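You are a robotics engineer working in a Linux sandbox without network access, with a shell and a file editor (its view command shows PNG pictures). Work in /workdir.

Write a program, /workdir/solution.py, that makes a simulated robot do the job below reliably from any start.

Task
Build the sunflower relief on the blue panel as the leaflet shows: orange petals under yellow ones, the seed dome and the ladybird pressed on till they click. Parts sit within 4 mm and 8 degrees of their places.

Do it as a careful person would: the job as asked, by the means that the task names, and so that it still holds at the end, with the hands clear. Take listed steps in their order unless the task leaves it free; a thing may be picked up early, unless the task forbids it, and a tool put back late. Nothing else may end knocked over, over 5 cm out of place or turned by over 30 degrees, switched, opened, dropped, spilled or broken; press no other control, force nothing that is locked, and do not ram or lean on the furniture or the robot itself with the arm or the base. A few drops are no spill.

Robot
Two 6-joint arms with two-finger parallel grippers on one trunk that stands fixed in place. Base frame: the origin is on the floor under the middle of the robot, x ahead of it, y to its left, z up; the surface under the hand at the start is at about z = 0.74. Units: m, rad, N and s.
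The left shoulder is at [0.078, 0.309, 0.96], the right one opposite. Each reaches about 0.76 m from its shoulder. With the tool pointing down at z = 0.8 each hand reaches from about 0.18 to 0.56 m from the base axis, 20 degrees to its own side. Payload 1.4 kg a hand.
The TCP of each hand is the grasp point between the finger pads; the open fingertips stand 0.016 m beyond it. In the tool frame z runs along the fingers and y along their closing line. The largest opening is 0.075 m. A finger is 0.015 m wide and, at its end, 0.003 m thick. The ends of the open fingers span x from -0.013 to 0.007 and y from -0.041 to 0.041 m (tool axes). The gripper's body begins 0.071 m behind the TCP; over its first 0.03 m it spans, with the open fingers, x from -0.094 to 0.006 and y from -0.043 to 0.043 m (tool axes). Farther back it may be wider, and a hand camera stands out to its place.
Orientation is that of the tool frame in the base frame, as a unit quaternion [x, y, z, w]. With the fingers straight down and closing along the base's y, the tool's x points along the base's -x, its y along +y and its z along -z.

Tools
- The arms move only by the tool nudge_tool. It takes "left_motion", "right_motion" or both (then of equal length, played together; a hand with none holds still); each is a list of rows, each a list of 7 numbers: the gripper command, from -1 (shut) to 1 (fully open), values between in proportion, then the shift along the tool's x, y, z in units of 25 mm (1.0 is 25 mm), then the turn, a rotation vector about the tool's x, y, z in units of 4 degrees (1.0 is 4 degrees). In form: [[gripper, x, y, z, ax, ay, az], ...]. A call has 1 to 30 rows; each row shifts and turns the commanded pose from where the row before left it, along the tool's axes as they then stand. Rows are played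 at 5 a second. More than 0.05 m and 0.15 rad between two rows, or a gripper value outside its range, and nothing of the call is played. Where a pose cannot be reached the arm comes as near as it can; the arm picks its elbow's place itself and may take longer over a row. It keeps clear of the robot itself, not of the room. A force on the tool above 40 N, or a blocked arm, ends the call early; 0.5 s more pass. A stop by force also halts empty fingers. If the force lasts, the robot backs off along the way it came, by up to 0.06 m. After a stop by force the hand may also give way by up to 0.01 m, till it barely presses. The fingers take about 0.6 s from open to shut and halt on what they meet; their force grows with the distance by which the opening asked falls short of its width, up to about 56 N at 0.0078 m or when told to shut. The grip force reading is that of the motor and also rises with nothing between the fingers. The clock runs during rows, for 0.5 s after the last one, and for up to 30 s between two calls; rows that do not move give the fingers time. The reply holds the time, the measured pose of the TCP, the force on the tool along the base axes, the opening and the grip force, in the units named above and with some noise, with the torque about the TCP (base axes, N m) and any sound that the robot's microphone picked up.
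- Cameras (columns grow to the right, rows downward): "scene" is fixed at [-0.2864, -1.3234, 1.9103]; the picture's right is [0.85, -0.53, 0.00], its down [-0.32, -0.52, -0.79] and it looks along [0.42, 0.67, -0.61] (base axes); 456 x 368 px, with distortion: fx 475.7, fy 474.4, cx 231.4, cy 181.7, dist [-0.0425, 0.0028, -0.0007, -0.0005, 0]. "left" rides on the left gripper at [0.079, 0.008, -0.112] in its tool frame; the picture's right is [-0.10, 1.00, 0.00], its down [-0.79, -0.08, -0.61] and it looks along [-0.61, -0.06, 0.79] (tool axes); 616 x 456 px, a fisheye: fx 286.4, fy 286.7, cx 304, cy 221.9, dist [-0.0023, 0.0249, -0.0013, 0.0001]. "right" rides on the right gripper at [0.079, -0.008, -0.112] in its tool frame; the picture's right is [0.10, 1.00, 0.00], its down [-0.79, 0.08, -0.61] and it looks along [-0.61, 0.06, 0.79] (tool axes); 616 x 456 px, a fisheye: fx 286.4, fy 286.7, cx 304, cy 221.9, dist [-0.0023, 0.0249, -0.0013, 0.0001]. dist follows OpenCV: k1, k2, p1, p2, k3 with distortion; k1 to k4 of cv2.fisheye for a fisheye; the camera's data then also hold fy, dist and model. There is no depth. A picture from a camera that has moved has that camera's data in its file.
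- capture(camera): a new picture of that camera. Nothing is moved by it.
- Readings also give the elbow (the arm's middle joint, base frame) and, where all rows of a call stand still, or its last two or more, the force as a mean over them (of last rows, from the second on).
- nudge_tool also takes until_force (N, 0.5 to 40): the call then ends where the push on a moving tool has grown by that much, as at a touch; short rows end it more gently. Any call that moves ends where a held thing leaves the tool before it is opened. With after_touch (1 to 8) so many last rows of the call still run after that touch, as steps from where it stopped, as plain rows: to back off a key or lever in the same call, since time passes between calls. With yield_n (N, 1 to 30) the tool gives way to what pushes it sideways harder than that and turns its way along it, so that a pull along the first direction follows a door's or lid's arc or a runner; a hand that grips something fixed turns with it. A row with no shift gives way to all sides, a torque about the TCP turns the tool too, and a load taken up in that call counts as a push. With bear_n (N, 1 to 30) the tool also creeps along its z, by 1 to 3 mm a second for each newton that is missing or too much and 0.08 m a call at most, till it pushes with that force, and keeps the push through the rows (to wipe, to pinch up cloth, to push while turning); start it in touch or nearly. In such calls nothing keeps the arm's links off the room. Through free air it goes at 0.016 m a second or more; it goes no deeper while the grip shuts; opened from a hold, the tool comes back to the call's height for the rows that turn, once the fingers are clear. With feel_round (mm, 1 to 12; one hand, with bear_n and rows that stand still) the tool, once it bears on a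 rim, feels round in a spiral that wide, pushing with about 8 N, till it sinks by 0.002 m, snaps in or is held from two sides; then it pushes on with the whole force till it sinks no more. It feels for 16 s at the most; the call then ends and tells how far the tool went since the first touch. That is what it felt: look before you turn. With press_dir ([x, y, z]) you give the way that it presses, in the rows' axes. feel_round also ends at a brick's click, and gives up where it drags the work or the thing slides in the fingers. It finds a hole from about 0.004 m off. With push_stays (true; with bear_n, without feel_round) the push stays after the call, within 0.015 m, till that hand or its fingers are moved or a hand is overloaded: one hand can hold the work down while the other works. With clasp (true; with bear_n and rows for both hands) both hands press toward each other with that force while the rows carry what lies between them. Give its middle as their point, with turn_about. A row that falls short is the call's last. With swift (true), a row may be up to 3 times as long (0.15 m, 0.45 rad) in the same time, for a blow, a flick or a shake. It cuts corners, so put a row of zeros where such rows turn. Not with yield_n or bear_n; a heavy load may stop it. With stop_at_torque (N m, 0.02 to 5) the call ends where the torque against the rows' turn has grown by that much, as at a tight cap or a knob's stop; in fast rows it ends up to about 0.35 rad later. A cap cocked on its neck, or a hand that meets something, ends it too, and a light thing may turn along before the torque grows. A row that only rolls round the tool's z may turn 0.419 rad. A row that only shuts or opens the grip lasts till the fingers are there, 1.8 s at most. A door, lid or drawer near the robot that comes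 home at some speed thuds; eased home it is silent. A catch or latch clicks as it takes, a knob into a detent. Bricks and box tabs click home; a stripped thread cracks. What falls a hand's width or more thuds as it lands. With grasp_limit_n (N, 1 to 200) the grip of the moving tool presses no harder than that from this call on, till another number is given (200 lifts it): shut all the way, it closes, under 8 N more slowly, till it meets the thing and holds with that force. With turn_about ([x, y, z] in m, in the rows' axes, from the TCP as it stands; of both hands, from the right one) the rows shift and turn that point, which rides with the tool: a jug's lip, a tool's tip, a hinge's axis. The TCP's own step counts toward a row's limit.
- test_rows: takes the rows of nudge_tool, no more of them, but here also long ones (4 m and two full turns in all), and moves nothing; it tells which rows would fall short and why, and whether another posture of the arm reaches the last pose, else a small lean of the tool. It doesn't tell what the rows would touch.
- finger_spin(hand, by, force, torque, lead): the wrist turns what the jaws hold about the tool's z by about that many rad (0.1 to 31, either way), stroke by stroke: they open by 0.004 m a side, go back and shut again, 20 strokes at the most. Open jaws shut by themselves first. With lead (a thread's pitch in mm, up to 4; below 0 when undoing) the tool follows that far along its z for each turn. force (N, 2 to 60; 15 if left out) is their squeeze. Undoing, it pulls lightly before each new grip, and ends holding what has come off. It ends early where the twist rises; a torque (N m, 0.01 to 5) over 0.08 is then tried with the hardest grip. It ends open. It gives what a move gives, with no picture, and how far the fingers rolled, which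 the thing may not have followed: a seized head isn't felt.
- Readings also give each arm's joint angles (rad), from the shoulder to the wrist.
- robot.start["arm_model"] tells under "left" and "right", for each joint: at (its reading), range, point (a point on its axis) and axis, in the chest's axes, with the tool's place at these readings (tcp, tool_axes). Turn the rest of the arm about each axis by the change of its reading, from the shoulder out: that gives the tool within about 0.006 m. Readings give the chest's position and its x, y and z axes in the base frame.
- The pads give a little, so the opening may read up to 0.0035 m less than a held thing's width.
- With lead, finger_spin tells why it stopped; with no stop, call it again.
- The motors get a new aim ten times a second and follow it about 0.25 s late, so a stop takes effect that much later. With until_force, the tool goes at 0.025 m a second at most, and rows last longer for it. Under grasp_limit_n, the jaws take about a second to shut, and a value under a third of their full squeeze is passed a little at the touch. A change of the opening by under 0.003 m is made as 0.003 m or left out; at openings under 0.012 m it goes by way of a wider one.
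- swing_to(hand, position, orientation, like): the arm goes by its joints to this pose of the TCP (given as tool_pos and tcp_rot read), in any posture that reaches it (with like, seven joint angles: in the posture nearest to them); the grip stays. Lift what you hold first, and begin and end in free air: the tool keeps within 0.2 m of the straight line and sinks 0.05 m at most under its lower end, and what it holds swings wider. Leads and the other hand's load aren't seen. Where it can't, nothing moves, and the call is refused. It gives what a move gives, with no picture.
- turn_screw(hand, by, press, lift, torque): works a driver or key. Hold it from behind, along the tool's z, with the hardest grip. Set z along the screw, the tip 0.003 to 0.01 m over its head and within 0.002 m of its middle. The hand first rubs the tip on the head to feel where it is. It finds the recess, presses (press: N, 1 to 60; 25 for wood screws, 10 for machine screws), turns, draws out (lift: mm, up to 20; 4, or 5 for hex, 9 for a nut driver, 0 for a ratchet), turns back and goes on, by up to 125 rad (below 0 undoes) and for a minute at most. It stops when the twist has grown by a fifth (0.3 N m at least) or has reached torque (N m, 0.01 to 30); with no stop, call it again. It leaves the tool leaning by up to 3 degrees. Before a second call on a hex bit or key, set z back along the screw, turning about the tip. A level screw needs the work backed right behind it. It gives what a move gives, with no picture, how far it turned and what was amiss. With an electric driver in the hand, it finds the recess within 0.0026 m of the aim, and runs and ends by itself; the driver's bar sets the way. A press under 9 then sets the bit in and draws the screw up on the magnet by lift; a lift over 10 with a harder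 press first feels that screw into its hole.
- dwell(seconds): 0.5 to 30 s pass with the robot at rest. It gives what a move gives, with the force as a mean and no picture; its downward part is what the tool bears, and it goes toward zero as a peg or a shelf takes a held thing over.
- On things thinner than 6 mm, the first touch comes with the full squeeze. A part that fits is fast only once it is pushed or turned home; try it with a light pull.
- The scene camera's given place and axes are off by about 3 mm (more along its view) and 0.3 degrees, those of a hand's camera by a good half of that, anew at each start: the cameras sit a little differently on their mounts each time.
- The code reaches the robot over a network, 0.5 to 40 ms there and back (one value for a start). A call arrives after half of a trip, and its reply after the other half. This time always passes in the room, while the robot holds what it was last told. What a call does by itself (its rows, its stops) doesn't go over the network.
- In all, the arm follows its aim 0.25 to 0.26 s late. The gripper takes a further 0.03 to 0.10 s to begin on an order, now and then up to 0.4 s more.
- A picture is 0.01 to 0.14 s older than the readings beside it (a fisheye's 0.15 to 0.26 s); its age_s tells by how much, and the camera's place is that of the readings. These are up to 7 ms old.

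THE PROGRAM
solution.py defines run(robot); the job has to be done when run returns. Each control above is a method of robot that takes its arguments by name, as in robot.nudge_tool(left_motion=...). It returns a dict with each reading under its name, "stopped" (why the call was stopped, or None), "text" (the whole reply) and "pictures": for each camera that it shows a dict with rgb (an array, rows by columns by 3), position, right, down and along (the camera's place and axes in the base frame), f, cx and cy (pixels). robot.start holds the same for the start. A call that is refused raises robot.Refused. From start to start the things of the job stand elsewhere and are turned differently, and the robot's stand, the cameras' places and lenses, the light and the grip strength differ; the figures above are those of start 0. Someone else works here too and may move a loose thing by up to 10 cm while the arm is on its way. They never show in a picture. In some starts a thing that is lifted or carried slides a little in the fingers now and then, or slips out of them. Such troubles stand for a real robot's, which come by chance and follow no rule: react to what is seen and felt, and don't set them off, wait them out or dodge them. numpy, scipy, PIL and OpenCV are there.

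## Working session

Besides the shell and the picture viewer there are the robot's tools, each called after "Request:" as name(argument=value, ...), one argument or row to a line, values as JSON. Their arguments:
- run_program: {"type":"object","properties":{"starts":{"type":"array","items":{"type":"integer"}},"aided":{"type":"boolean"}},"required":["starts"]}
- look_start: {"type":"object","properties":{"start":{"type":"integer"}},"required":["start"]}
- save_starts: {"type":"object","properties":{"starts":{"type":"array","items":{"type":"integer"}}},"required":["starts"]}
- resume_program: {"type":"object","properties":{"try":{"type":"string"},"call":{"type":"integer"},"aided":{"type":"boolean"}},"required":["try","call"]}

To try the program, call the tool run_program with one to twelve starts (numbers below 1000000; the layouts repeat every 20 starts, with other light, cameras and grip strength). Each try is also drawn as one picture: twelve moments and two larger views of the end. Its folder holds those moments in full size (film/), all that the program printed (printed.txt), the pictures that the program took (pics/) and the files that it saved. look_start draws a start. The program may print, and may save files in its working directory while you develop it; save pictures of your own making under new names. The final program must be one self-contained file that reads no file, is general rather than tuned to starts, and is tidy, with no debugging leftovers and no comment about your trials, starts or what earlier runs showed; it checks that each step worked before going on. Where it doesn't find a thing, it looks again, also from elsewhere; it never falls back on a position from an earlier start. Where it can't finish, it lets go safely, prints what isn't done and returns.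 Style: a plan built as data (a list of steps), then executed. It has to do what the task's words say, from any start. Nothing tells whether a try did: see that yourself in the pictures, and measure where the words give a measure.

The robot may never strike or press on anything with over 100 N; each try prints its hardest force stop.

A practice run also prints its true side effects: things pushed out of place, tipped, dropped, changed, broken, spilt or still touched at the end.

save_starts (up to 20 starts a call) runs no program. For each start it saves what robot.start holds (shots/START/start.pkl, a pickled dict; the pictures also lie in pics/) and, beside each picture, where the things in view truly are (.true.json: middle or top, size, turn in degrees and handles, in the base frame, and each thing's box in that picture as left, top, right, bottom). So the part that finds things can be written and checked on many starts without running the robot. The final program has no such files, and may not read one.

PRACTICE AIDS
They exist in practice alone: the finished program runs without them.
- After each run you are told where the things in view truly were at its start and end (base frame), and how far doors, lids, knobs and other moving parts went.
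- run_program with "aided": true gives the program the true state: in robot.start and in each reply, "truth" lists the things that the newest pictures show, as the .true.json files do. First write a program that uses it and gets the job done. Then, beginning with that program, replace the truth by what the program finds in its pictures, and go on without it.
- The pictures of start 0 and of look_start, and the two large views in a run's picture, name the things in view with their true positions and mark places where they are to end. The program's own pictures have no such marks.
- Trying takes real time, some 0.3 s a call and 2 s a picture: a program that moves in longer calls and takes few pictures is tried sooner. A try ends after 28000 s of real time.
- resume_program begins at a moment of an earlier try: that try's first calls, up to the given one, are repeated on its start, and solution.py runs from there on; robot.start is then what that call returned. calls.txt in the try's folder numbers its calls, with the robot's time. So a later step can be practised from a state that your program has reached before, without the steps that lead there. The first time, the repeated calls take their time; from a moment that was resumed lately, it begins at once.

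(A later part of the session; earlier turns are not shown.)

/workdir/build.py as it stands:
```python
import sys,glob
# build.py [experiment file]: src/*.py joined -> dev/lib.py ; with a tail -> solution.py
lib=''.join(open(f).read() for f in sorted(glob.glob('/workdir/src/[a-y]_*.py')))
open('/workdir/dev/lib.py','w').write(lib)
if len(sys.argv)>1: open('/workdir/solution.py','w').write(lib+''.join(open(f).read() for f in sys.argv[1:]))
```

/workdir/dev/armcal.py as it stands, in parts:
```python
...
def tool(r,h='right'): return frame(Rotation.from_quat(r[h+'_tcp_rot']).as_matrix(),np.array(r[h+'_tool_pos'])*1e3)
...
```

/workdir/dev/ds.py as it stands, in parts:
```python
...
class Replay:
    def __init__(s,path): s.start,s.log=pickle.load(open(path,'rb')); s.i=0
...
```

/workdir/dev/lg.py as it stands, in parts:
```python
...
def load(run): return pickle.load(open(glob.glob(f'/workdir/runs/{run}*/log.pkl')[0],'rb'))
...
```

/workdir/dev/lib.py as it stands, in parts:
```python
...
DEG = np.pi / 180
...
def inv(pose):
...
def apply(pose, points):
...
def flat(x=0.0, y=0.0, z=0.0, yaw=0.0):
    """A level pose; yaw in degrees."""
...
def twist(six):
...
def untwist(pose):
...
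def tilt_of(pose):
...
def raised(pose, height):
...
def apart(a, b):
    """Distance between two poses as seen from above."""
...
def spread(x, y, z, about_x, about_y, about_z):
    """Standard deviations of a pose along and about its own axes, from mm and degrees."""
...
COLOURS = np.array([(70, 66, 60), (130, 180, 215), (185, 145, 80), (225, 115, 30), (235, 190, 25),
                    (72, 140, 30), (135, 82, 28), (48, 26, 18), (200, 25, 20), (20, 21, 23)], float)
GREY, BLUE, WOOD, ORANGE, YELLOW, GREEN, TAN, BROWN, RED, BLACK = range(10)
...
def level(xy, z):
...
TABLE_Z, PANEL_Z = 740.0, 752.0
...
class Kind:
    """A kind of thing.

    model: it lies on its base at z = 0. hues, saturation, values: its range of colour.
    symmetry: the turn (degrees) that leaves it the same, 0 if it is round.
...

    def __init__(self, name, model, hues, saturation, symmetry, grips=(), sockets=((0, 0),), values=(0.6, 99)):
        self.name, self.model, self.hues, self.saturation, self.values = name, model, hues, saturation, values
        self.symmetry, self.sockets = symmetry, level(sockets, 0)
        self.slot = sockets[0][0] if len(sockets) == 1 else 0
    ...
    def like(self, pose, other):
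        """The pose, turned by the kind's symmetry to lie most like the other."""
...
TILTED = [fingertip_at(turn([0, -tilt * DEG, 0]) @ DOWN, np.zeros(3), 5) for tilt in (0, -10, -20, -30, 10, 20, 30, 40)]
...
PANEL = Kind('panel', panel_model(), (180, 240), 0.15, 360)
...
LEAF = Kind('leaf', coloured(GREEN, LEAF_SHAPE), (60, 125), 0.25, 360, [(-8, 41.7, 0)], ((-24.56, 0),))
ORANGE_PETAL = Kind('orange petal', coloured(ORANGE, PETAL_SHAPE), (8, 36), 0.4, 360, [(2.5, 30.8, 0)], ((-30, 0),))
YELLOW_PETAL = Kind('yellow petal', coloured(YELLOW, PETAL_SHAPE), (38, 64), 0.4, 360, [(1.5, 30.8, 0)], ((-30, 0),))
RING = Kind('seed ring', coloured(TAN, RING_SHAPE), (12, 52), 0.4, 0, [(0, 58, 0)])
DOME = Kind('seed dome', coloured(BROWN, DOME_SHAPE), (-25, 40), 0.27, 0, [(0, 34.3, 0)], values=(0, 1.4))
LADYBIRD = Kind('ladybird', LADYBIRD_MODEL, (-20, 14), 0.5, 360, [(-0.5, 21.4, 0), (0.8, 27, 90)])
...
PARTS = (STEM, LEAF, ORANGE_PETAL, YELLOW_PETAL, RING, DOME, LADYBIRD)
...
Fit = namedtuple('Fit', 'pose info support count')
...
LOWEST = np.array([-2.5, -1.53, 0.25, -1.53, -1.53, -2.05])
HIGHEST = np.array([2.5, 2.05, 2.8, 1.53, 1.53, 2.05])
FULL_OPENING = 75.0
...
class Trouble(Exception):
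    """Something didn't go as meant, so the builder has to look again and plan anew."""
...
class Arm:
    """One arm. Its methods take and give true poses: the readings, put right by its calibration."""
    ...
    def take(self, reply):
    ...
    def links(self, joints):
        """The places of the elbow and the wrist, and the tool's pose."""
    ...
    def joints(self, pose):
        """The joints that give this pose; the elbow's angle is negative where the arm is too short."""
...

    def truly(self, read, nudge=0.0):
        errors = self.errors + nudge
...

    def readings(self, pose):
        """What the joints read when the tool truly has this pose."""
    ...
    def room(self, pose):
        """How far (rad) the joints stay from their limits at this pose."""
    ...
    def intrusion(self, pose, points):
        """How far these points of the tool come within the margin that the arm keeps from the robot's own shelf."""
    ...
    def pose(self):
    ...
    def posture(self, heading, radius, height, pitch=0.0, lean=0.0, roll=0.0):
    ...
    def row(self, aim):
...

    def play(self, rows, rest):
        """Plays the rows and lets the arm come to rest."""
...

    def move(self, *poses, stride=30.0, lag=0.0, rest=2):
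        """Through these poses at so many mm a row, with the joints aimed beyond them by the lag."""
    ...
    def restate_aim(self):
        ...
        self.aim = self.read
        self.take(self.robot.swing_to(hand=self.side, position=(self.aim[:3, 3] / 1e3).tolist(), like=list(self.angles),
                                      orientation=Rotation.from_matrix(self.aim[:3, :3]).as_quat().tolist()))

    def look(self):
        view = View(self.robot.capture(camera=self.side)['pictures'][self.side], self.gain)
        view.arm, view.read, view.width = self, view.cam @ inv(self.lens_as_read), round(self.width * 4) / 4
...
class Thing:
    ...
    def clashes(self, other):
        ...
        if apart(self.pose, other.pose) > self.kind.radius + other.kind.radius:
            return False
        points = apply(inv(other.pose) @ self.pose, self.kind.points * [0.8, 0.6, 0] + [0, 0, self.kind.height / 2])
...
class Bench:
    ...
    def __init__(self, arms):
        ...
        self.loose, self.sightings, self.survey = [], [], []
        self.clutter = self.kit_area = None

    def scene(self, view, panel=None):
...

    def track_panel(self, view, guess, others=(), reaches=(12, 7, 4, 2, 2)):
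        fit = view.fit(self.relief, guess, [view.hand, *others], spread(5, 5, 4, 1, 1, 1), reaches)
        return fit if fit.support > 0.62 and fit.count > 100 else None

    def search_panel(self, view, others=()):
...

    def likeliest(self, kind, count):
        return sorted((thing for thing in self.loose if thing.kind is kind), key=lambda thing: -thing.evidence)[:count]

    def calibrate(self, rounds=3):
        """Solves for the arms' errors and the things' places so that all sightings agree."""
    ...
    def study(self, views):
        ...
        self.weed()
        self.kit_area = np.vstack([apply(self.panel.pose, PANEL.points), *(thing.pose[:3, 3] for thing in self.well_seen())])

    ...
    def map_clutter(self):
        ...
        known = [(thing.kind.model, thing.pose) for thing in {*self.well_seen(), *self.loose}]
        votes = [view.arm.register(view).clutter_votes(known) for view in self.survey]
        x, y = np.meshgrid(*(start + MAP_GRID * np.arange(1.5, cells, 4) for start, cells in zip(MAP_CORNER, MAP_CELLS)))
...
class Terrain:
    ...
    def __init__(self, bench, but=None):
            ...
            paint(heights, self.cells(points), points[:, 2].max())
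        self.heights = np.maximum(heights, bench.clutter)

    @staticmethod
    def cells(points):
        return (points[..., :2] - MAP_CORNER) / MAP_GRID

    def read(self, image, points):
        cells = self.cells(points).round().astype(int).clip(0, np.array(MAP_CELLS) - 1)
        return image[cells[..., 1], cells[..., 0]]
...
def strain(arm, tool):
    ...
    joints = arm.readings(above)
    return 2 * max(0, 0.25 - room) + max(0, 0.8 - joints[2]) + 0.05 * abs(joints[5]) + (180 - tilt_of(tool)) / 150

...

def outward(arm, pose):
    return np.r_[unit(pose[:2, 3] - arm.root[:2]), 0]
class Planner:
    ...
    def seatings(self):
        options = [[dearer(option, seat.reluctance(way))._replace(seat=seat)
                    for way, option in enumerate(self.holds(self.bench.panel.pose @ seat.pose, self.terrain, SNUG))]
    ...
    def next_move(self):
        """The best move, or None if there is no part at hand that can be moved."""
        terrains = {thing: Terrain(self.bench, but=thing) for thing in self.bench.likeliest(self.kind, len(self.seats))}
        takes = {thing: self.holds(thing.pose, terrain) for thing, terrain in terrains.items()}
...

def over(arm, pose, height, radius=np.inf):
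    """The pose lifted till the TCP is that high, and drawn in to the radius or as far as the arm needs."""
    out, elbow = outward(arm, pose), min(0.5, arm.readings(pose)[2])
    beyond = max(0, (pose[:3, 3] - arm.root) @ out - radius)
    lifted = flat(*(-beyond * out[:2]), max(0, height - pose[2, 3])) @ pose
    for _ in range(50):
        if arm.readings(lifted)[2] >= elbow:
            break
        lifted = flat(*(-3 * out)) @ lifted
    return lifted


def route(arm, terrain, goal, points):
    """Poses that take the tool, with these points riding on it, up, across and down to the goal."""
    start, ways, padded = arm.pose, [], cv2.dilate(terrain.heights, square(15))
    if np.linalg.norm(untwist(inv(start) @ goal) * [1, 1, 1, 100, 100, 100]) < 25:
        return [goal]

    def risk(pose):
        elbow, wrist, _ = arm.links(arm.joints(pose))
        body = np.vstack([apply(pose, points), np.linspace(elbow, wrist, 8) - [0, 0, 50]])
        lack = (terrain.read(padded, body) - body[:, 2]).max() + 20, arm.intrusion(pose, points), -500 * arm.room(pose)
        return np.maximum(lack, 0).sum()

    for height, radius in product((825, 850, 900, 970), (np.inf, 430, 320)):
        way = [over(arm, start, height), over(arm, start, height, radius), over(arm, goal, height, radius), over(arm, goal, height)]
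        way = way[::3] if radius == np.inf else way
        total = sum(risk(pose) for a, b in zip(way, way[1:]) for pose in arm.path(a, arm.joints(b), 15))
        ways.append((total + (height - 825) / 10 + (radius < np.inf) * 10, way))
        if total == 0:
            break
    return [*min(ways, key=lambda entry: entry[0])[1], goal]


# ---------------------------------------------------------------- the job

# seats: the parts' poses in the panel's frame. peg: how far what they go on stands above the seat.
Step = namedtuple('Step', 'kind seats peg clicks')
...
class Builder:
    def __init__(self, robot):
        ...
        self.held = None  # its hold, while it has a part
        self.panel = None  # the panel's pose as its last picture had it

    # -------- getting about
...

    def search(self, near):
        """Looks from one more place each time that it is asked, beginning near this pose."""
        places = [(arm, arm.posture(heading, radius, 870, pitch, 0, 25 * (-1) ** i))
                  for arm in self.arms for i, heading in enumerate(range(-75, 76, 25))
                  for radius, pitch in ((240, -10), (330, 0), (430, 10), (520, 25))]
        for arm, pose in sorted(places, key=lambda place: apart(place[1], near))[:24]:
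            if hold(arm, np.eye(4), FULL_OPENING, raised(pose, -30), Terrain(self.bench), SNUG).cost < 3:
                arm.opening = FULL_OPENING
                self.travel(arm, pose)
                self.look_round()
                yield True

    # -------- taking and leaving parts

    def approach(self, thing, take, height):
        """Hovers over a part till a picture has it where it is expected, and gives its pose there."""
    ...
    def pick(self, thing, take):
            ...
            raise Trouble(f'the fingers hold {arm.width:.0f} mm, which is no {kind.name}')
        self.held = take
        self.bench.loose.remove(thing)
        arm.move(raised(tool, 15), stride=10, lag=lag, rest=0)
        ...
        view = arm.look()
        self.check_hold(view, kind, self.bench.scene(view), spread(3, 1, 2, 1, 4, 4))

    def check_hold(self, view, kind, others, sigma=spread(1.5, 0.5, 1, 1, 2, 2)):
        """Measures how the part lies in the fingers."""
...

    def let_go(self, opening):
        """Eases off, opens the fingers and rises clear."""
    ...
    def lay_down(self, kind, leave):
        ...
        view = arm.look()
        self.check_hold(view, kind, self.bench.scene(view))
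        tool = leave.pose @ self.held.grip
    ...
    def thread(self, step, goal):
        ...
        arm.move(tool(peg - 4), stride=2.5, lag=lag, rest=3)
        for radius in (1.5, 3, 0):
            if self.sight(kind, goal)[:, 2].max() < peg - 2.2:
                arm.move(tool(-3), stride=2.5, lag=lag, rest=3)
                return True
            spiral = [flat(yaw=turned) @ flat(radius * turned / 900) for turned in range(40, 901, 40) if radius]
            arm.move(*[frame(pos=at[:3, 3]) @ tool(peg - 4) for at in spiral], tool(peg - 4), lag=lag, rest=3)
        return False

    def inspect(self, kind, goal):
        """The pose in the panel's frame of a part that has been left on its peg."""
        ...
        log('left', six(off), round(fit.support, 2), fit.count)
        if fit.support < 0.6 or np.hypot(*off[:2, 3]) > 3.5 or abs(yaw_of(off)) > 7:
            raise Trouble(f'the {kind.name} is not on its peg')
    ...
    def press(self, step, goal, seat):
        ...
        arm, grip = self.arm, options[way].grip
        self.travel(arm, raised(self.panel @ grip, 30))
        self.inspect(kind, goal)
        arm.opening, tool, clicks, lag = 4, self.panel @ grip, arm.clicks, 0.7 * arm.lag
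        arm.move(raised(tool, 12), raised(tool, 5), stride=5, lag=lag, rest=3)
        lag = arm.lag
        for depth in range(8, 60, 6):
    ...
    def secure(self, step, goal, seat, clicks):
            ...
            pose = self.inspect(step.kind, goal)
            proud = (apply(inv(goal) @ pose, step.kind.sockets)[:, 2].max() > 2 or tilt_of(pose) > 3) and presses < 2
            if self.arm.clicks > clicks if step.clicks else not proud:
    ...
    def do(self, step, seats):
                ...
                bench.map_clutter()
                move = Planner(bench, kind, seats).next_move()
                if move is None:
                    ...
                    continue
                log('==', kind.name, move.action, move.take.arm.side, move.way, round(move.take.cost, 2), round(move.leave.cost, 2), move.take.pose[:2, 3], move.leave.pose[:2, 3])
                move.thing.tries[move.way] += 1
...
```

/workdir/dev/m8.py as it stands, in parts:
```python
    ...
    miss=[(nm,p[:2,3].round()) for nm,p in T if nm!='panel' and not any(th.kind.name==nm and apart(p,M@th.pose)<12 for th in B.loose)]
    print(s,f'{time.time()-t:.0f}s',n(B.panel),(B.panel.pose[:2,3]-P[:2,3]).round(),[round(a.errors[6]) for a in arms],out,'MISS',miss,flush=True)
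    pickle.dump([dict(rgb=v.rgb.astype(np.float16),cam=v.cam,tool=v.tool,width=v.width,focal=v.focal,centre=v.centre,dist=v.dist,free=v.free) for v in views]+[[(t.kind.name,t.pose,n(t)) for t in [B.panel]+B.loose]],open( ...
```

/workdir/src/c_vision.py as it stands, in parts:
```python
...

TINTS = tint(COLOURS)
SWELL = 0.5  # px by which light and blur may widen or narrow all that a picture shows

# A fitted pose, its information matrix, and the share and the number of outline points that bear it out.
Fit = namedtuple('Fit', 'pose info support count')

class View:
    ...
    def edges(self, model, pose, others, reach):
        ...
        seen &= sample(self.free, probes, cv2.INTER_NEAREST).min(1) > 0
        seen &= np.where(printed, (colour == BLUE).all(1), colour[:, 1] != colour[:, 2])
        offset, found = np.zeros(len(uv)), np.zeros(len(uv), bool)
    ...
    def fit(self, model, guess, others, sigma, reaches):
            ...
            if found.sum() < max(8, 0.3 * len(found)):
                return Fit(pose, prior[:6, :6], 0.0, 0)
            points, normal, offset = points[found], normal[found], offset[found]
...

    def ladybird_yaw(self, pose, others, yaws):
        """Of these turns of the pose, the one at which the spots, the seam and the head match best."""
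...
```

```bash
cd /workdir && cat > dev/ed.py <<'E'
def sub(f,a,b):
    f='/workdir/src/'+{'a':'a_geom','b':'b_models','c':'c_vision','d':'d_arm','e':'e_world','f':'f_plan','g':'g_build'}[f]+'.py'
    s=open(f).read(); assert s.count(a)==1,(f,a[:80],s.count(a)); open(f,'w').write(s.replace(a,b))
def cut(f,a,z,b):
    """replace from a up to (not including) z"""
    f='/workdir/src/'+{'a':'a_geom','b':'b_models','c':'c_vision','d':'d_arm','e':'e_world','f':'f_plan','g':'g_build'}[f]+'.py'
    s=open(f).read(); assert s.count(a)==1,(f,a[:80],s.count(a)); i=s.index(a); j=s.index(z,i+1) if z else len(s); open(f,'w').write(s[:i]+b+s[j:])
E
cd dev && python - <<'E'
from ed import *
# vision
sub('c','''TINTS = tint(COLOURS)
''','''TINTS = tint(COLOURS)
FAINT = np.eye(len(COLOURS), dtype=bool)  # pairs of colours between which no edge can be relied on
FAINT[[BROWN, BROWN, TAN], [BLACK, TAN, ORANGE]] = True
FAINT |= FAINT.T
''')
sub('c',"colour[:, 1] != colour[:, 2])","~FAINT[colour[:, 1], colour[:, 2]])")
sub('c',"return Fit(pose, prior[:6, :6], 0.0, 0)","return Fit(guess, 0 * prior[:6, :6], float(len(found) < 16), 0)")
sub('c',"# A fitted pose, its information matrix, and the share and the number of outline points that bear it out.",
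"# A fitted pose, its information matrix, and the share and the number of outline points that bear it out.\n# Where next to nothing of the outline can be seen, the guess stands: full support, but no count.")
# arm
cut('d','''    def truly(self, read, nudge=0.0):''','''    def readings(''','''    def posed(self, readings, nudge=0.0):
        """The tool's true pose when the joints read so."""
        errors = self.errors + nudge
        return raised(self.links(readings + errors[:6])[2], errors[6])

    def truly(self, read, nudge=0.0):
        return self.posed(self.joints(read), nudge)

''')
cut('d','''    def play(self, rows, rest):''','''    def move(''','''    def call(self, control, **arguments):
        try:
            return getattr(self.robot, control)(**arguments)
        except self.robot.Refused as refusal:
            raise Trouble(f'{control} was refused: {refusal}') from None

    def play(self, rows, rest):
        """Plays the rows and lets the arm come to rest."""
        rows = rows + [self.row(self.aim)] * rest
        for first in range(0, len(rows), 30):
            reply = self.call('nudge_tool', **{f'{self.side}_motion': rows[first:first + 30]})
            self.take(reply)
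            if reply['stopped'] or 'out of reach' in reply['text']:
                self.take(self.call('dwell', seconds=1.0))
                self.aim = self.read
                raise Trouble(f'the {self.side} arm stopped: {reply["stopped"] or "out of reach"}')

''')
sub('d','''self.take(self.robot.swing_to(hand=self.side, position=(self.aim[:3, 3] / 1e3).tolist(), like=list(self.angles),
                                      orientation''','''self.take(self.call('swing_to', hand=self.side, position=(self.aim[:3, 3] / 1e3).tolist(), like=list(self.angles),
                            orientation''')
sub('d',"self.robot.capture(camera=self.side)","self.call('capture', camera=self.side)")
E
python lg.py 013_start1 440 448; python - <<'E'
import pickle
st,L=pickle.load(open('/workdir/runs/013_start1/log.pkl','rb'))
print(L[443][2]['text'][:900])
import collections
print(collections.Counter(k for n,a,r in L for k in r if not k.startswith(('left_','right_','chest'))))
print(collections.Counter(str(r.get('heard')) for n,a,r in L))
E
```

```text
440 nudge right 3 695.0 [ 487.3 -131.6  818. ] [ 0.42  0.99  1.    1.13  1.54 -0.63] [-7.1, -3.3, -1.7] 35.6 {}
441 nudge right 3 696.8 [ 487.2 -132.1  816.6] [ 0.42  0.99  1.    1.13  1.54 -0.63] [1.4, 0.2, -0.3] 75.0 {}
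442 capture right
443 nudge right 30 700.9 [ 457.6 -143.9  955.5] [ 0.42  0.81  0.79  1.53  1.54 -0.62] [0.6, 0.3, -0.9] 75.0 {'right hand out of reach, approached as far as the arm can': 'row 7 (row 7: joint 4 at its end (1 is at the shoulder); short by 0.012 m and 0.0 rad)'}
444 nudge right 30 702.5 [ 433.7 -102.5  963.3] [ 0.54  0.77  0.82  1.53  1.54 -0.72] [0.0, -0.5, -0.4] 75.0 {'right hand out of reach, approached as far as the arm can': 'row 5 (row 5: joint 4 at its end (1 is at the shoulder); short by 0.013 m and 0.052 rad)'}
445 nudge right 3 703.6 [ 432.1 -103.7  954.4] [ 0.54  0.76  0.88  1.49  1.54 -0.72] [2.5, 1.0, 0.9] 75.0 {}
446 swing right 0 704.4 [ 431.9 -104.1  953.3] [ 0.54  0.76  0.88  1.49  1.54 -0.72] [-0.2, -0.5, -1.0] 75.0 {}
447 nudge right 3 705.5 [ 432.1 -104.   953.4] [ 0.54  0.76  0.88  1.49  1.54 -0.72] [-0.6, -0.5, -0.2] 75.0 {}
time: 700.9
left_tool_pos: [0.2562, 0.4698, 0.9745]
left_tcp_rot: [-0.367, 0.93, -0.007, -0.011]
left_ft_force: [1.5, -0.3, -0.8]
left_torque: [0.01, -0.03, 0.0]
left_width: 0.0746
left_grasp_force: 0.0
left_joint angles: [-0.723, 0.143, 0.0, 1.698, 1.326, 1.564, 0.026]
left_elbow: [0.1027, 0.3381, 1.221]
right_tool_pos: [0.4576, -0.1439, 0.9555]
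right_tcp_rot: [-0.5, 0.866, 0.012, 0.013]
right_ft_force: [0.6, 0.3, -0.9]
right_torque: [0.06, -0.06, -0.02]
right_width: 0.075
right_grasp_force: 0.1
right_joint angles: [0.424, 0.808, 0.0, 0.785, 1.527, 1.543, -0.623]
right_elbow: [0.2521, -0.213, 1.1419]
right hand out of reach, approached as far as the arm can: row 7 (row 7: joint 4 at its end (1 is at the shoulder); short by 0.012 m and 0.0 rad)
right joints allow a turn about the tool's z of: [0.0, -1.396]
chest position: [-0.0001, 0.0001, 0.96]
chest axes: [[1.0, 0.0, 0.0], [0.0, 1.0, 0
Counter({'stopped': 776, 'text': 776, 'truth': 776, 'pictures': 776, 'time': 535, "right joints allow a turn about the tool's z of": 346, 'taken': 241, "left joints allow a turn about the tool's z of": 169, 'left hand out of reach, approached as far as the arm can': 28, 'right hand out of reach, approached as far as the arm can': 4})
Counter({'None': 776})
```

```bash
cd /workdir/dev && python - <<'E'
from ed import *
# models: how many of each
sub('b','''    model: it lies on its base at z = 0. hues''','''    count: how many the kit has. model: it lies on its base at z = 0. hues''')
sub('b','''def __init__(self, name, model, hues, saturation, symmetry, grips=(), sockets=((0, 0),), values=(0.6, 99)):
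        self.name, self.model, self.hues, self.saturation, self.values = name, model, hues, saturation, values
        self.symmetry, self.sockets = symmetry, level(sockets, 0)''','''def __init__(self, name, count, model, hues, saturation, symmetry, grips=(), sockets=((0, 0),), values=(0.6, 99)):
        self.name, self.count, self.model, self.symmetry = name, count, model, symmetry
        self.hues, self.saturation, self.values, self.sockets = hues, saturation, values, level(sockets, 0)''')
for n,c in (('panel',1),('stem',1),('leaf',2),('orange petal',6),('yellow petal',6),('seed ring',1),('seed dome',1),('ladybird',1)):
    sub('b',f"Kind('{n}', ",f"Kind('{n}', {c}, ")
sub('b','values=(0, 1.4)','values=(0, 1.15)')
# world
sub('e','''        self.clutter = self.kit_area = None
''','''        self.accounted = []  # the things that the survey's pictures are known to show
        self.clutter = self.kit_area = None
''')
cut('e','''    def likeliest(self, kind, count):''','''    def calibrate(''','''    def likeliest(self, kind):
        return sorted((thing for thing in self.loose if thing.kind is kind), key=lambda thing: -thing.evidence)

    def at_hand(self, kind):
        """The parts of this kind, likeliest first, without look-alikes that are part of the clutter."""
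        return [thing for thing in self.likeliest(kind) if Terrain.read(self.clutter, thing.pose[:3, 3]) < TABLE_Z + 20]

''')
cut('e','''        self.kit_area = np.vstack(''','''        votes = [view''','''        seen = Counter(sighting.thing for sighting in self.sightings)
        self.accounted = [self.panel, *(thing for kind in PARTS for thing in self.likeliest(kind)[:kind.count] if seen[thing] > 1)]
        self.kit_area = np.vstack([apply(self.panel.pose, PANEL.points), *(thing.pose[:3, 3] for thing in self.accounted)])

    def known(self):
        """The models and poses of the kit's things as the survey found them, made up with the likeliest others."""
        things = list(self.accounted)
        for kind in PARTS:
            lacking = kind.count - sum(thing.kind is kind for thing in things)
            things += [thing for thing in self.likeliest(kind) if thing not in things][:lacking]
        return [(thing.kind.model, thing.pose) for thing in things]

    def map_clutter(self):
        """Heights of all else on the bench: what the survey's pictures can't show to be empty."""
''')
sub('e','clutter_votes(known)','clutter_votes(self.known())')
sub('e','''    def read(self, image, points):
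        cells = self.cells(points)''','''    @staticmethod
    def read(image, points):
        cells = Terrain.cells(points)''')
sub('e','''        self.heights = np.maximum(heights, bench.clutter)
''','''        self.heights = np.maximum(heights, bench.clutter)
        self.wary = np.maximum(heights, TABLE_Z + 1.25 * (bench.clutter - TABLE_Z))  # thin tops escape the pictures
''')
# plan
sub('f','self.bench.likeliest(self.kind, len(self.seats))','self.bench.at_hand(self.kind)[:len(self.seats)]')
cut('f','def over(arm',None,'''def over(arm, pose, height, radius=np.inf):
    """The pose lifted till the TCP is that high, drawn in to the radius or as the arm needs, and eased off the limits."""
    out, elbow = outward(arm, pose), min(0.5, arm.readings(pose)[2])
    beyond = max(0, (pose[:3, 3] - arm.root) @ out - radius)
    lifted = flat(*(-beyond * out[:2]), max(0, height - pose[2, 3])) @ pose
    for _ in range(50):
        if arm.readings(lifted)[2] >= elbow:
            break
        lifted = flat(*(-3 * out)) @ lifted
    margin = np.clip(arm.room(pose), 0.03, 0.1)
    return arm.posed(arm.readings(lifted).clip(LOWEST + margin, HIGHEST - margin))


def route(arm, terrain, goal, points):
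    """Poses that take the tool, with these points riding on it, up, across and down to the goal."""
    start, ways = arm.pose, []
    if np.linalg.norm(untwist(inv(start) @ goal) * [1, 1, 1, 100, 100, 100]) < 25:
        return [goal]
    near, wide = cv2.dilate(terrain.heights, square(3)), cv2.dilate(terrain.wary, square(15)) + 20

    def risk(pose):
        """Counts most where the arm would touch or fall short, a little where it comes close."""
        elbow, wrist, _ = arm.links(arm.joints(pose))
        body = np.vstack([apply(pose, points), np.linspace(elbow, wrist, 8) - [0, 0, 50]])
        touch, close = ((terrain.read(heights, body) - body[:, 2]).max() for heights in (near, wide))
        lacks = np.clip([touch, close, arm.intrusion(pose, points), 1000 * (0.01 - arm.room(pose))], 0, 20)
        return lacks @ [10, 0.5, 10, 10]

    for height, radius in product((825, 850, 900, 940, 980), (np.inf, 430, 320, 250)):
        way = [over(arm, start, height), over(arm, start, height, radius), over(arm, goal, height, radius), over(arm, goal, height)]
        way = [*(way[::3] if radius == np.inf else way), goal]
        legs = [sum(map(risk, arm.path(a, arm.joints(b), 15))) for a, b in zip([start, *way], way)]
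        ways.append((sum(legs) + (height - 825) / 10 + (radius < np.inf) * 10, way))
        if not any(legs[1:-1]):
            break
    return min(ways, key=lambda entry: entry[0])[1]
''')
sub('f',"(180 - tilt_of(tool)) / 150","(180 - tilt_of(tool)) / 150")
sub('f','''        options = [[dearer(option, seat.reluctance(way))._replace(seat=seat)''','''        """For each arm and grip, the best seat."""
        options = [[dearer(option, seat.reluctance(way) + grazing(option.grip))._replace(seat=seat)''')
sub('f','''def outward(arm, pose):''','''def grazing(grip):
    """The cost of a grip from which the hand's camera sees the part at a low angle."""
    return (max(0, np.arcsin(grip[2, 0]) / DEG * GRAZE - 10) / 25) ** 2


def outward(arm, pose):''')
E
cd .. && python build.py && cd dev && python - <<'E'
from ds import *
st,L=pickle.load(open('/workdir/runs/013_start1/log.pkl','rb')); a=Arm(Replay('/workdir/runs/013_start1/log.pkl'),'right')
for g,t in zip(TILTED,(0,-10,-20,-30,10,20,30,40)): print(t,np.arcsin(g[2,0])/DEG,(g@a.lens)[:3,3])
E
```

```text
0 0.0 [-80.18  -7.66 130.78]
-10 10.0 [-57.81  -7.66 143.49]
-20 20.0 [-34.09  -7.66 151.84]
-30 29.999999999999996 [-11.07  -7.66 155.57]
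10 -10.0 [-99.73  -7.66 116.27]
20 -20.0 [-116.82   -7.66   98.22]
30 -29.999999999999996 [-130.13   -7.66   77.19]
40 -39.99999999999999 [-140.08   -7.66   53.82]
```

```bash
cd /workdir/dev && python - <<'E'
from ed import *
sub('f',"np.arcsin(grip[2, 0]) / DEG * GRAZE - 10","np.arcsin(-grip[2, 0]) / DEG - 10")
sub('g','''        self.panel = None  # the panel's pose as its last picture had it
''','''        self.anchor = None  # the grip as it was taken or was last seen to have slid to
        self.panel = None  # the panel's pose as its last picture had it
''')
cut('g','''    def search(self, near):''','''    # -------- taking''','''    def search(self, near):
        """Looks from one more place over the kit each time that it is asked, beginning near this pose."""
        area = cv2.convexHull(self.bench.kit_area[:, :2].astype(np.float32))
        places = [(arm, arm.posture(heading, radius, 880, pitch, 0, 25 * (-1) ** i))
                  for arm in self.arms for i, heading in enumerate(range(-75, 76, 25))
                  for radius, pitch in ((240, -10), (330, 0), (430, 10), (520, 25))]
        for arm, pose in sorted(places, key=lambda place: apart(place[1], near) + 150 * (place[0] is not self.arm)):
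            inside = cv2.pointPolygonTest(area, pose[:2, 3].tolist(), True) > -50
            if inside and hold(arm, np.eye(4), FULL_OPENING, raised(pose, -50), Terrain(self.bench), SNUG).cost < 3:
                arm.opening = FULL_OPENING
                self.travel(arm, pose)
                self.look_round()
                yield True

''')
sub('g','''        self.held = take
''','''        self.held, self.anchor = take, take.grip
''')
sub('g',"self.check_hold(view, kind, self.bench.scene(view), spread(3, 1, 2, 1, 4, 4))","self.check_hold(view, kind, self.bench.scene(view))")
cut('g','''    def check_hold(''','''    def let_go(''','''    def check_hold(self, view, kind, others):
        """Measures how the part lies in the fingers."""
        if abs(self.arm.width + 1 - self.held.width) > 6:
            raise Trouble(f'the {kind.name} has slipped from the fingers')
        expected = view.tool @ inv(self.anchor)
        fit = view.fit(kind.model, expected, others, spread(1.5, 0.5, 1, 1, 2, 2), (7, 4, 2, 2))
        log('hand', six(inv(expected) @ fit.pose), round(fit.support, 2), fit.count, round(self.arm.width, 1))
        if fit.support < 0.75:
            slides = [twist([x, 0, z, 0, pitch * DEG, 0]) for x, z, pitch in product((-6, 0, 6), (-3, 0), (-12, 0, 12))]
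            fits = [view.fit(kind.model, expected @ slide, others, spread(4, 1, 3, 1, 8, 4), (7, 4, 2, 2)) for slide in slides]
            slid = max(fits, key=lambda fit: fit.support * fit.count)
            log('slid?', six(inv(expected) @ slid.pose), round(slid.support, 2), slid.count)
            if slid.support > max(0.7, fit.support + 0.15) and slid.count > max(20, 1.2 * fit.count):
                fit, self.anchor = slid, inv(kind.like(slid.pose, expected)) @ view.tool
        if fit.support > 0.5:
            self.held = self.held._replace(grip=inv(kind.like(fit.pose, expected)) @ view.tool)

''')
cut('g','''        for radius in (1.5, 3, 0):''','''        return False''','''        for radius in (1.5, 3, 0):
            if self.sight(kind, goal)[:, 2].max() < peg - 2.2:
                arm.move(tool(-3), stride=2.5, lag=lag, rest=3)
                return True
            angles = np.arange(40, 901, 40) * DEG
            spiral = radius * (angles / angles[-1])[:, None] * np.c_[1.5 * np.cos(angles), np.sin(angles)]
            shifts = [self.panel @ goal @ flat(x, y, peg - 4) @ self.held.grip for x, y in spiral if radius]
            arm.move(*shifts, tool(peg - 4), lag=lag, rest=3)
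''')
sub('g',"if fit.support < 0.6 or np.hypot","if fit.support < 0.45 or np.hypot")
sub('g','''        self.travel(arm, raised(self.panel @ grip, 30))
        self.inspect(kind, goal)
''','''        self.travel(arm, raised(self.panel @ grip, 30))
        self.inspect(kind, goal)
        if apart(arm.pose, self.panel @ grip) > 15:
            return
''')
sub('g',"[:, 2].max() > 2 or tilt_of(pose) > 3)","[:, 2].max() > 2.5 or tilt_of(pose) > 4)")
cut('g','''                move = Planner(bench, kind, seats).next_move()''','''                log('==',''','''                if len(bench.at_hand(kind)) < len(seats) and next(looks, False):
                    log('search', kind.name)
                    continue
                move = Planner(bench, kind, seats).next_move()
                if move is None:
                    return
''')
sub('e','''    def track_panel(self, view, guess, others=(), reaches=(12, 7, 4, 2, 2)):
        fit = view.fit(self.relief, guess, [view.hand, *others], spread(5, 5, 4, 1, 1, 1), reaches)
        return fit if fit.support > 0.62 and fit.count > 100 else None''','''    def track_panel(self, view, guess, others=(), reaches=(12, 7, 4, 2, 2)):
        fit = view.fit(self.relief, guess, [view.hand, *others], spread(5, 5, 4, 1, 1, 1), reaches)
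        log('panel', round(fit.support, 2), fit.count)
        return fit if fit.support > 0.58 and fit.count > 100 else None''')
E
cd .. && cat > /tmp/x.py <<'E'
s=open('build.py').read().replace("write(lib)","write(lib+'\\ndef log(*a): pass\\n')"); open('build.py','w').write(s)
E
python /tmp/x.py; python build.py exp/dbg.py && cat > dev/p1.py <<'E'
from sv import *
import lib
for s in sys.argv[1:]:
    t=time.time(); B=bench(s); out=[]
    seen = Counter(x.thing for x in B.sightings)
    B.accounted = [B.panel, *(thing for kind in PARTS for thing in B.likeliest(kind)[:kind.count] if seen[thing] > 1)]
    B.kit_area = np.vstack([apply(B.panel.pose, PANEL.points), *(thing.pose[:3, 3] for thing in B.accounted)])
    B.map_clutter(); im=mapimg(B)
    for step in PLAN:
        kind=step.kind; seats=[Thing(kind,p) for p in step.seats]; out.append('\n  '+kind.name[:6]+':')
        for n in range(16):
            if not seats: break
            m=Planner(B,kind,seats).next_move()
            if m is None: out.append(f'NONE({len(B.at_hand(kind))})'); break
            tilt=round(np.arcsin(-m.take.grip[2,0])/DEG)
            if m.action!='seat' or m.cost>1.5: out.append(f'{m.action[0]}{m.take.arm.side[0].upper()}{tilt}[{m.take.cost:.1f}+{m.leave.cost:.1f}]')
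            B.loose.remove(m.thing)
            if m.action=='seat': seats.remove(m.leave.seat); B.add_to_relief(kind,m.leave.seat.pose)
            else:
                th=Thing(kind,m.leave.pose); th.evidence=999; B.loose.append(th)
                c=lambda P:tuple((np.array([759-130,499-70])-Terrain.cells(P[:3,3])[::-1]).round().astype(int).tolist()); cv2.arrowedLine(im,c(m.take.pose),c(m.leave.pose),(255,255,255) if m.action=='relay' else (0,0,255),1,tipLength=.05)
                if m.action=='drag': out.append(f'{m.take.pose[:2,3].round()}>{m.leave.pose[:2,3].round()}')
    print(s,f'{time.time()-t:.0f}s',' '.join(out).replace('\n  ','| '),flush=True)
    cv2.putText(im,s,(5,25),0,.9,(0,255,255),2); cv2.imwrite(f'/tmp/map{s}.png',im)
E
cd dev; (nohup python p1.py 0 1 2 3 4 5 6 7 8 9 10 11 12 13 14 15 16 17 18 19 > /tmp/p1.txt 2>&1 &) ; sleep 45; cat /tmp/p1.txt
```

```text
0 33s | stem: | leaf: | orange: rL40[0.3+1.7] rL40[0.7+1.9] dL20[0.1+0.2] [552. 212.]>[522. 160.] rL40[0.3+2.4] dL50[0.3+0.4] [661.  25.]>[592. -15.] sR30[0.7+0.9] dL0[2.8+7.6] [749. 116.]>[691. 132.] dL50[0.3+4.6] [691. 132.]>[569.  62.] dL35[0.2+0.3] [569.  62.]>[552.  72.] rL30[0.3+1.7] | yellow: rL0[0.0+1.1] rL30[0.2+1.4] dL35[0.3+0.4] [642. 130.]>[522. 130.] rL10[0.1+1.7] | seed r: rR40[0.3+1.4] | seed d: | ladybi: rR40[0.4+1.3]
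1 10s | stem: | leaf: | orange: rL0[0.0+1.3] rL40[0.3+1.8] rL40[0.5+2.4] | yellow: rL0[0.0+1.1] rL30[0.2+1.3] rL-10[0.9+1.2] | seed r: | seed d: | ladybi:
```

Request:
run_program(
  starts=[2,3,5],
  aided=true,
)

```text
start 2: the program ran to its end; ended at 1444 s after 764 calls; force stops 0; side effects: none; picture: runs/014_start2/film.png
truly, at the start (base frame, m): blue relief panel middle [0.466, -0.124, 0.763], turned -91.0 degrees; orange petal middle [0.326, 0.024, 0.745], turned 6.0 degrees; orange petal middle [0.478, 0.165, 0.744], turned -88.0 degrees; orange petal middle [0.539, 0.171, 0.744], turned 92.0 degrees; orange petal middle [0.718, 0.151, 0.744], turned 135.0 degrees; orange petal middle [0.596, 0.09, 0.745], turned -169.0 degrees; orange petal middle [0.345, 0.297, 0.744], turned -20.0 degrees; yellow petal middle [0.32, 0.083, 0.744], turned 177.0 degrees; yellow petal middle [0.321, 0.212, 0.745], turned -166.0 degrees; yellow petal middle [0.426, 0.064, 0.745], turned -10.0 degrees; yellow petal middle [0.369, 0.147, 0.744], turned 4.0 degrees; yellow petal middle [0.528, 0.034, 0.745], turned 0.0 degrees; yellow petal middle [0.535, 0.277, 0.744], turned 24.0 degrees; green leaf middle [0.368, -0.32, 0.744], turned -14.0 degrees; green leaf middle [0.311, -0.406, 0.744], turned 178.0 degrees; flower stem middle [0.583, -0.418, 0.744], turned 93.0 degrees
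truly, at the end (base frame, m): blue relief panel middle [0.466, -0.124, 0.763], turned -91.0 degrees; orange petal middle [0.514, -0.177, 0.756], turned -94.0 degrees; orange petal middle [0.561, -0.152, 0.756], turned -33.0 degrees; orange petal middle [0.516, -0.072, 0.756], turned 91.0 degrees; orange petal middle [0.371, 0.03, 0.745], turned 159.0 degrees; orange petal middle [0.47, -0.151, 0.756], turned -151.0 degrees; orange petal middle [0.452, -0.076, 0.756], turned 150.0 degrees; yellow petal middle [0.32, 0.083, 0.744], turned 177.0 degrees; yellow petal middle [0.321, 0.212, 0.745], turned -166.0 degrees; yellow petal middle [0.426, 0.064, 0.745], turned -10.0 degrees; yellow petal middle [0.369, 0.147, 0.744], turned 4.0 degrees; yellow petal middle [0.528, 0.034, 0.745], turned 0.0 degrees; yellow petal middle [0.535, 0.277, 0.744], turned 24.0 degrees; green leaf middle [0.347, -0.072, 0.756], turned 80.0 degrees; green leaf middle [0.36, -0.172, 0.756], turned -77.0 degrees; flower stem middle [0.383, -0.123, 0.756], turned 89.0 degrees
199 the orange petal does not go on; looking again
423 the orange petal is not on its peg; looking again
592 the orange petal does not go on; looking again
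706 the orange petal does not go on; looking again
764 Not done: 2 x orange petal, 6 x yellow petal, 1 x seed ring, 1 x seed dome, 1 x ladybird
calls 764 cpu 148

start 3: the program ran to its end; ended at 1074 s after 629 calls; force stops 0; side effects: none; picture: runs/014_start3/film.png
truly, at the start (base frame, m): blue relief panel middle [0.411, -0.087, 0.763], turned -91.0 degrees; orange petal middle [0.337, 0.066, 0.744], turned -8.0 degrees; orange petal middle [0.314, 0.281, 0.744], turned -79.0 degrees; orange petal middle [0.407, 0.315, 0.745], turned 167.0 degrees; orange petal middle [0.283, 0.209, 0.745], turned 2.0 degrees; orange petal middle [0.601, 0.347, 0.744], turned 147.0 degrees; orange petal middle [0.509, 0.167, 0.744], turned 149.0 degrees; yellow petal middle [0.276, 0.142, 0.745], turned -160.0 degrees; yellow petal middle [0.272, 0.357, 0.744], turned -1.0 degrees; yellow petal middle [0.377, 0.145, 0.744], turned -22.0 degrees; yellow petal middle [0.394, 0.234, 0.745], turned -8.0 degrees; yellow petal middle [0.483, 0.077, 0.744], turned -3.0 degrees; yellow petal middle [0.562, 0.257, 0.745], turned 164.0 degrees; green leaf middle [0.294, -0.353, 0.744], turned 56.0 degrees; green leaf middle [0.523, -0.261, 0.744], turned -150.0 degrees; flower stem middle [0.346, -0.234, 0.744], turned 98.0 degrees
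truly, at the end (base frame, m): blue relief panel middle [0.411, -0.087, 0.763], turned -91.0 degrees; orange petal middle [0.462, -0.035, 0.756], turned 90.0 degrees; orange petal middle [0.415, -0.114, 0.756], turned -151.0 degrees; orange petal middle [0.507, -0.114, 0.756], turned -28.0 degrees; orange petal middle [0.508, -0.062, 0.756], turned 29.0 degrees; orange petal middle [0.46, -0.141, 0.756], turned -92.0 degrees; orange petal middle [0.416, -0.061, 0.756], turned 148.0 degrees; yellow petal middle [0.486, -0.135, 0.766], turned -62.0 degrees; yellow petal middle [0.272, 0.357, 0.744], turned -1.0 degrees; yellow petal middle [0.434, -0.134, 0.766], turned -120.0 degrees; yellow petal middle [0.408, -0.087, 0.766], turned 179.0 degrees; yellow petal middle [0.515, -0.089, 0.766], turned -1.0 degrees; yellow petal middle [0.436, -0.042, 0.766], turned 119.0 degrees; green leaf middle [0.292, -0.036, 0.756], turned 79.0 degrees; green leaf middle [0.305, -0.135, 0.756], turned -77.0 degrees; flower stem middle [0.328, -0.086, 0.756], turned 89.0 degrees
343 the orange petal is not where it was seen; looking again
358 the orange petal is not where it was seen; looking again
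372 the orange petal is not where it was seen; looking again
629 Not done: 1 x yellow petal, 1 x seed ring, 1 x seed dome, 1 x ladybird
calls 629 cpu 96

start 5: the program ran to its end; ended at 501 s after 332 calls; force stops 0; side effects: none; picture: runs/014_start5/film.png
truly, at the start (base frame, m): blue relief panel middle [0.389, -0.234, 0.763], turned -91.0 degrees; orange petal middle [0.252, -0.041, 0.744], turned -112.0 degrees; orange petal middle [0.558, 0.19, 0.744], turned 151.0 degrees; orange petal middle [0.251, 0.2, 0.744], turned 159.0 degrees; orange petal middle [0.259, 0.045, 0.745], turned -2.0 degrees; orange petal middle [0.457, -0.006, 0.745], turned 177.0 degrees; orange petal middle [0.408, 0.104, 0.744], turned -173.0 degrees; yellow petal middle [0.357, 0.043, 0.744], turned 5.0 degrees; yellow petal middle [0.239, 0.117, 0.744], turned 13.0 degrees; yellow petal middle [0.353, -0.056, 0.744], turned 110.0 degrees; yellow petal middle [0.43, 0.175, 0.744], turned 167.0 degrees; yellow petal middle [0.442, -0.088, 0.744], turned 1.0 degrees; yellow petal middle [0.569, 0.061, 0.744], turned -61.0 degrees; green leaf middle [0.276, -0.464, 0.744], turned -14.0 degrees; green leaf middle [0.304, -0.534, 0.744], turned 178.0 degrees; flower stem middle [0.266, -0.382, 0.744], turned -96.0 degrees
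truly, at the end (base frame, m): blue relief panel middle [0.389, -0.234, 0.763], turned -91.0 degrees; orange petal middle [0.438, -0.288, 0.756], turned -92.0 degrees; orange petal middle [0.545, 0.194, 0.745], turned 149.0 degrees; orange petal middle [0.486, -0.21, 0.756], turned 29.0 degrees; orange petal middle [0.439, -0.183, 0.756], turned 90.0 degrees; orange petal middle [0.393, -0.261, 0.756], turned -151.0 degrees; orange petal middle [0.393, -0.209, 0.756], turned 150.0 degrees; yellow petal middle [0.357, 0.043, 0.744], turned 5.0 degrees; yellow petal middle [0.239, 0.117, 0.744], turned 13.0 degrees; yellow petal middle [0.353, -0.056, 0.744], turned 110.0 degrees; yellow petal middle [0.43, 0.175, 0.744], turned 167.0 degrees; yellow petal middle [0.442, -0.088, 0.744], turned 1.0 degrees; yellow petal middle [0.569, 0.061, 0.744], turned -61.0 degrees; green leaf middle [0.27, -0.182, 0.756], turned 79.0 degrees; green leaf middle [0.283, -0.281, 0.756], turned -77.0 degrees; flower stem middle [0.306, -0.233, 0.756], turned -91.0 degrees
164 the orange petal can not be seated in this hold; looking again
332 Not done: 1 x orange petal, 6 x yellow petal, 1 x seed ring, 1 x seed dome, 1 x ladybird
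calls 332 cpu 40
```

```bash
cat /tmp/p1.txt
```

```text
0 33s | stem: | leaf: | orange: rL40[0.3+1.7] rL40[0.7+1.9] dL20[0.1+0.2] [552. 212.]>[522. 160.] rL40[0.3+2.4] dL50[0.3+0.4] [661.  25.]>[592. -15.] sR30[0.7+0.9] dL0[2.8+7.6] [749. 116.]>[691. 132.] dL50[0.3+4.6] [691. 132.]>[569.  62.] dL35[0.2+0.3] [569.  62.]>[552.  72.] rL30[0.3+1.7] | yellow: rL0[0.0+1.1] rL30[0.2+1.4] dL35[0.3+0.4] [642. 130.]>[522. 130.] rL10[0.1+1.7] | seed r: rR40[0.3+1.4] | seed d: | ladybi: rR40[0.4+1.3]
1 10s | stem: | leaf: | orange: rL0[0.0+1.3] rL40[0.3+1.8] rL40[0.5+2.4] | yellow: rL0[0.0+1.1] rL30[0.2+1.3] rL-10[0.9+1.2] | seed r: | seed d: | ladybi:
2 17s | stem: | leaf: | orange: rL0[0.1+1.5] rL-10[0.2+1.7] rL30[0.2+2.5] dL50[0.4+0.4] [713. 158.]>[613. 158.] dL35[0.2+0.2] [613. 158.]>[573. 158.] rL20[0.2+3.2] sR40[0.3+1.7] | yellow: rL0[0.0+1.1] NONE(1) | seed r: | seed d: | ladybi:
3 20s | stem: | leaf: | orange: rL0[0.0+1.3] rL-30[0.2+1.6] dL20[0.4+0.5] [614. 329.]>[614. 269.] rL20[0.4+1.6] dL35[0.9+0.0] [416. 304.]>[426. 287.] rL0[0.0+2.1] | yellow: rL0[0.0+1.1] rL0[0.0+1.2] NONE(1) | seed r: | seed d: | ladybi:
4 16s | stem: | leaf: | orange: rL-10[0.1+1.8] rR40[0.3+2.3] dL20[0.4+0.3] [588. 129.]>[502.  79.] NONE(1) | yellow: rL40[0.4+1.5] dL0[2.1+8.7] [746. 151.]>[727. 156.] NONE(1) | seed r: | seed d: | ladybi:
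5 27s | stem: | leaf: | orange: rR-10[0.1+1.1] rL-20[0.2+1.6] dL0[1.4+3.0] [550. 200.]>[531. 204.] dL0[0.8+0.2] [531. 204.]>[491. 135.] rL0[0.1+2.1] | yellow: rL-20[0.2+1.2] rL30[0.2+1.3] rL-20[0.3+1.6] | seed r: | seed d: | ladybi:
6 14s | stem: | leaf: | orange: rL0[0.0+1.1] rL-20[0.1+1.4] rR-30[0.2+1.3] rL-20[0.2+1.6] | yellow: dR35[1.6+0.2] [233. 256.]>[263. 204.] rL-10[0.1+1.2] | seed r: | seed d: | ladybi:
7 15s | stem: | leaf: | orange: rR-20[0.2+1.3] rL-20[0.2+1.5] sL30[1.1+0.9] dL45[0.5+0.1] [362. 330.]>[362. 290.] rL0[0.1+1.5] | yellow: rL0[0.0+1.1] rL10[0.1+1.2] rL-30[0.7+1.4] | seed r: | seed d: | ladybi:
8 15s | stem: | leaf: | orange: rR-30[0.2+1.3] rL0[0.1+1.5] rL-10[0.1+1.6] rL-20[0.2+1.7] rL40[0.3+1.7] | yellow: rL-20[0.2+1.3] dR50[1.2+0.1] [440. 275.]>[474. 255.] rL0[0.0+1.1] | seed r: | seed d: | ladybi:
9 16s | stem: | leaf: | orange: rL20[0.2+1.4] dL45[0.3+0.6] [680. 179.]>[542.  99.] rL-10[0.4+1.6] dR0[1.6+0.1] [410. 301.]>[399. 284.] rL0[0.0+1.6] | yellow: rL0[0.0+1.1] rL10[0.1+1.2] rL0[0.3+1.4] | seed r: | seed d: | ladybi:
10 13s | stem: | leaf: | orange: rL0[0.1+1.3] rL-30[0.3+1.7] rL40[0.5+2.4] NONE(0) | yellow: rL0[0.1+1.1] dR50[1.0+0.2] [519. 216.]>[479. 147.] rL0[0.0+2.1] | seed r: | seed d: | ladybi:
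11 18s | stem: | leaf: | orange: sL40[0.3+1.7] rL0[0.0+2.1] rL30[0.2+2.5] | yellow: rL0[0.0+1.1] dL35[0.2+0.1] [408. 287.]>[408. 267.] rL0[0.0+1.1] dL35[0.3+0.4] [661. 234.]>[505. 144.] rL0[0.1+1.4] | seed r: | seed d: | ladybi: rR40[0.4+1.4]
12 4s | stem: | leaf: | orange: rR0[0.0+1.2] | yellow: rL0[0.2+1.1] | seed r: | seed d: | ladybi:
13 19s | stem: | leaf: | orange: rL0[0.0+1.3] rR-10[0.1+1.5] rL-30[0.2+1.7] | yellow: rL0[0.1+1.1] dR20[1.5+0.2] [219. 191.]>[236. 181.] rL-20[0.2+1.2] NONE(1) | seed r: | seed d: | ladybi:
14 15s | stem: | leaf: | orange: rL0[0.1+1.5] dR35[0.2+0.1] [381. 141.]>[391. 124.] rL0[0.0+1.6] | yellow: rL40[0.6+1.4] dR45[0.3+0.3] [573. -82.]>[473. -82.] | seed r: | seed d: | ladybi: rR40[0.3+1.3]
15 7s | stem: | leaf: | orange: sL30[0.4+1.3] rR-20[0.2+1.6] | yellow: rL10[0.2+1.2] sL30[0.2+1.4] | seed r: | seed d: | ladybi:
16 16s | stem: | leaf: NONE(1) | orange: rR-10[0.1+1.6] rL-30[0.2+1.7] | yellow: rL30[0.2+1.3] dL50[0.4+0.4] [663.  10.]>[577.  60.] rL-30[4.6+1.3] | seed r: | seed d: | ladybi:
17 13s | stem: dR35[0.2+0.4] [ 613. -372.]>[ 561. -402.] | leaf: | orange: sL40[0.3+1.7] rL30[0.2+1.6] rL30[0.2+2.3] dL50[1.3+0.8] [721. 123.]>[566.  33.] rR40[0.5+1.7] | yellow: rL20[0.2+1.3] sR40[1.1+1.7] | seed r: | seed d: rR40[0.3+1.4] | ladybi:
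18 15s | stem: | leaf: | orange: rL0[0.1+1.3] rR-10[0.1+1.5] sR40[0.3+1.7] rL10[0.4+2.2] | yellow: rL0[0.0+1.1] dR45[0.3+0.1] [408. 241.]>[428. 206.] rL0[0.0+1.3] | seed r: | seed d: | ladybi:
19 8s | stem: | leaf: | orange: rR-30[0.2+1.4] rR-30[0.2+1.4] | yellow: rL0[0.0+1.1] rL40[0.3+1.4] | seed r: | seed d: | ladybi:
```

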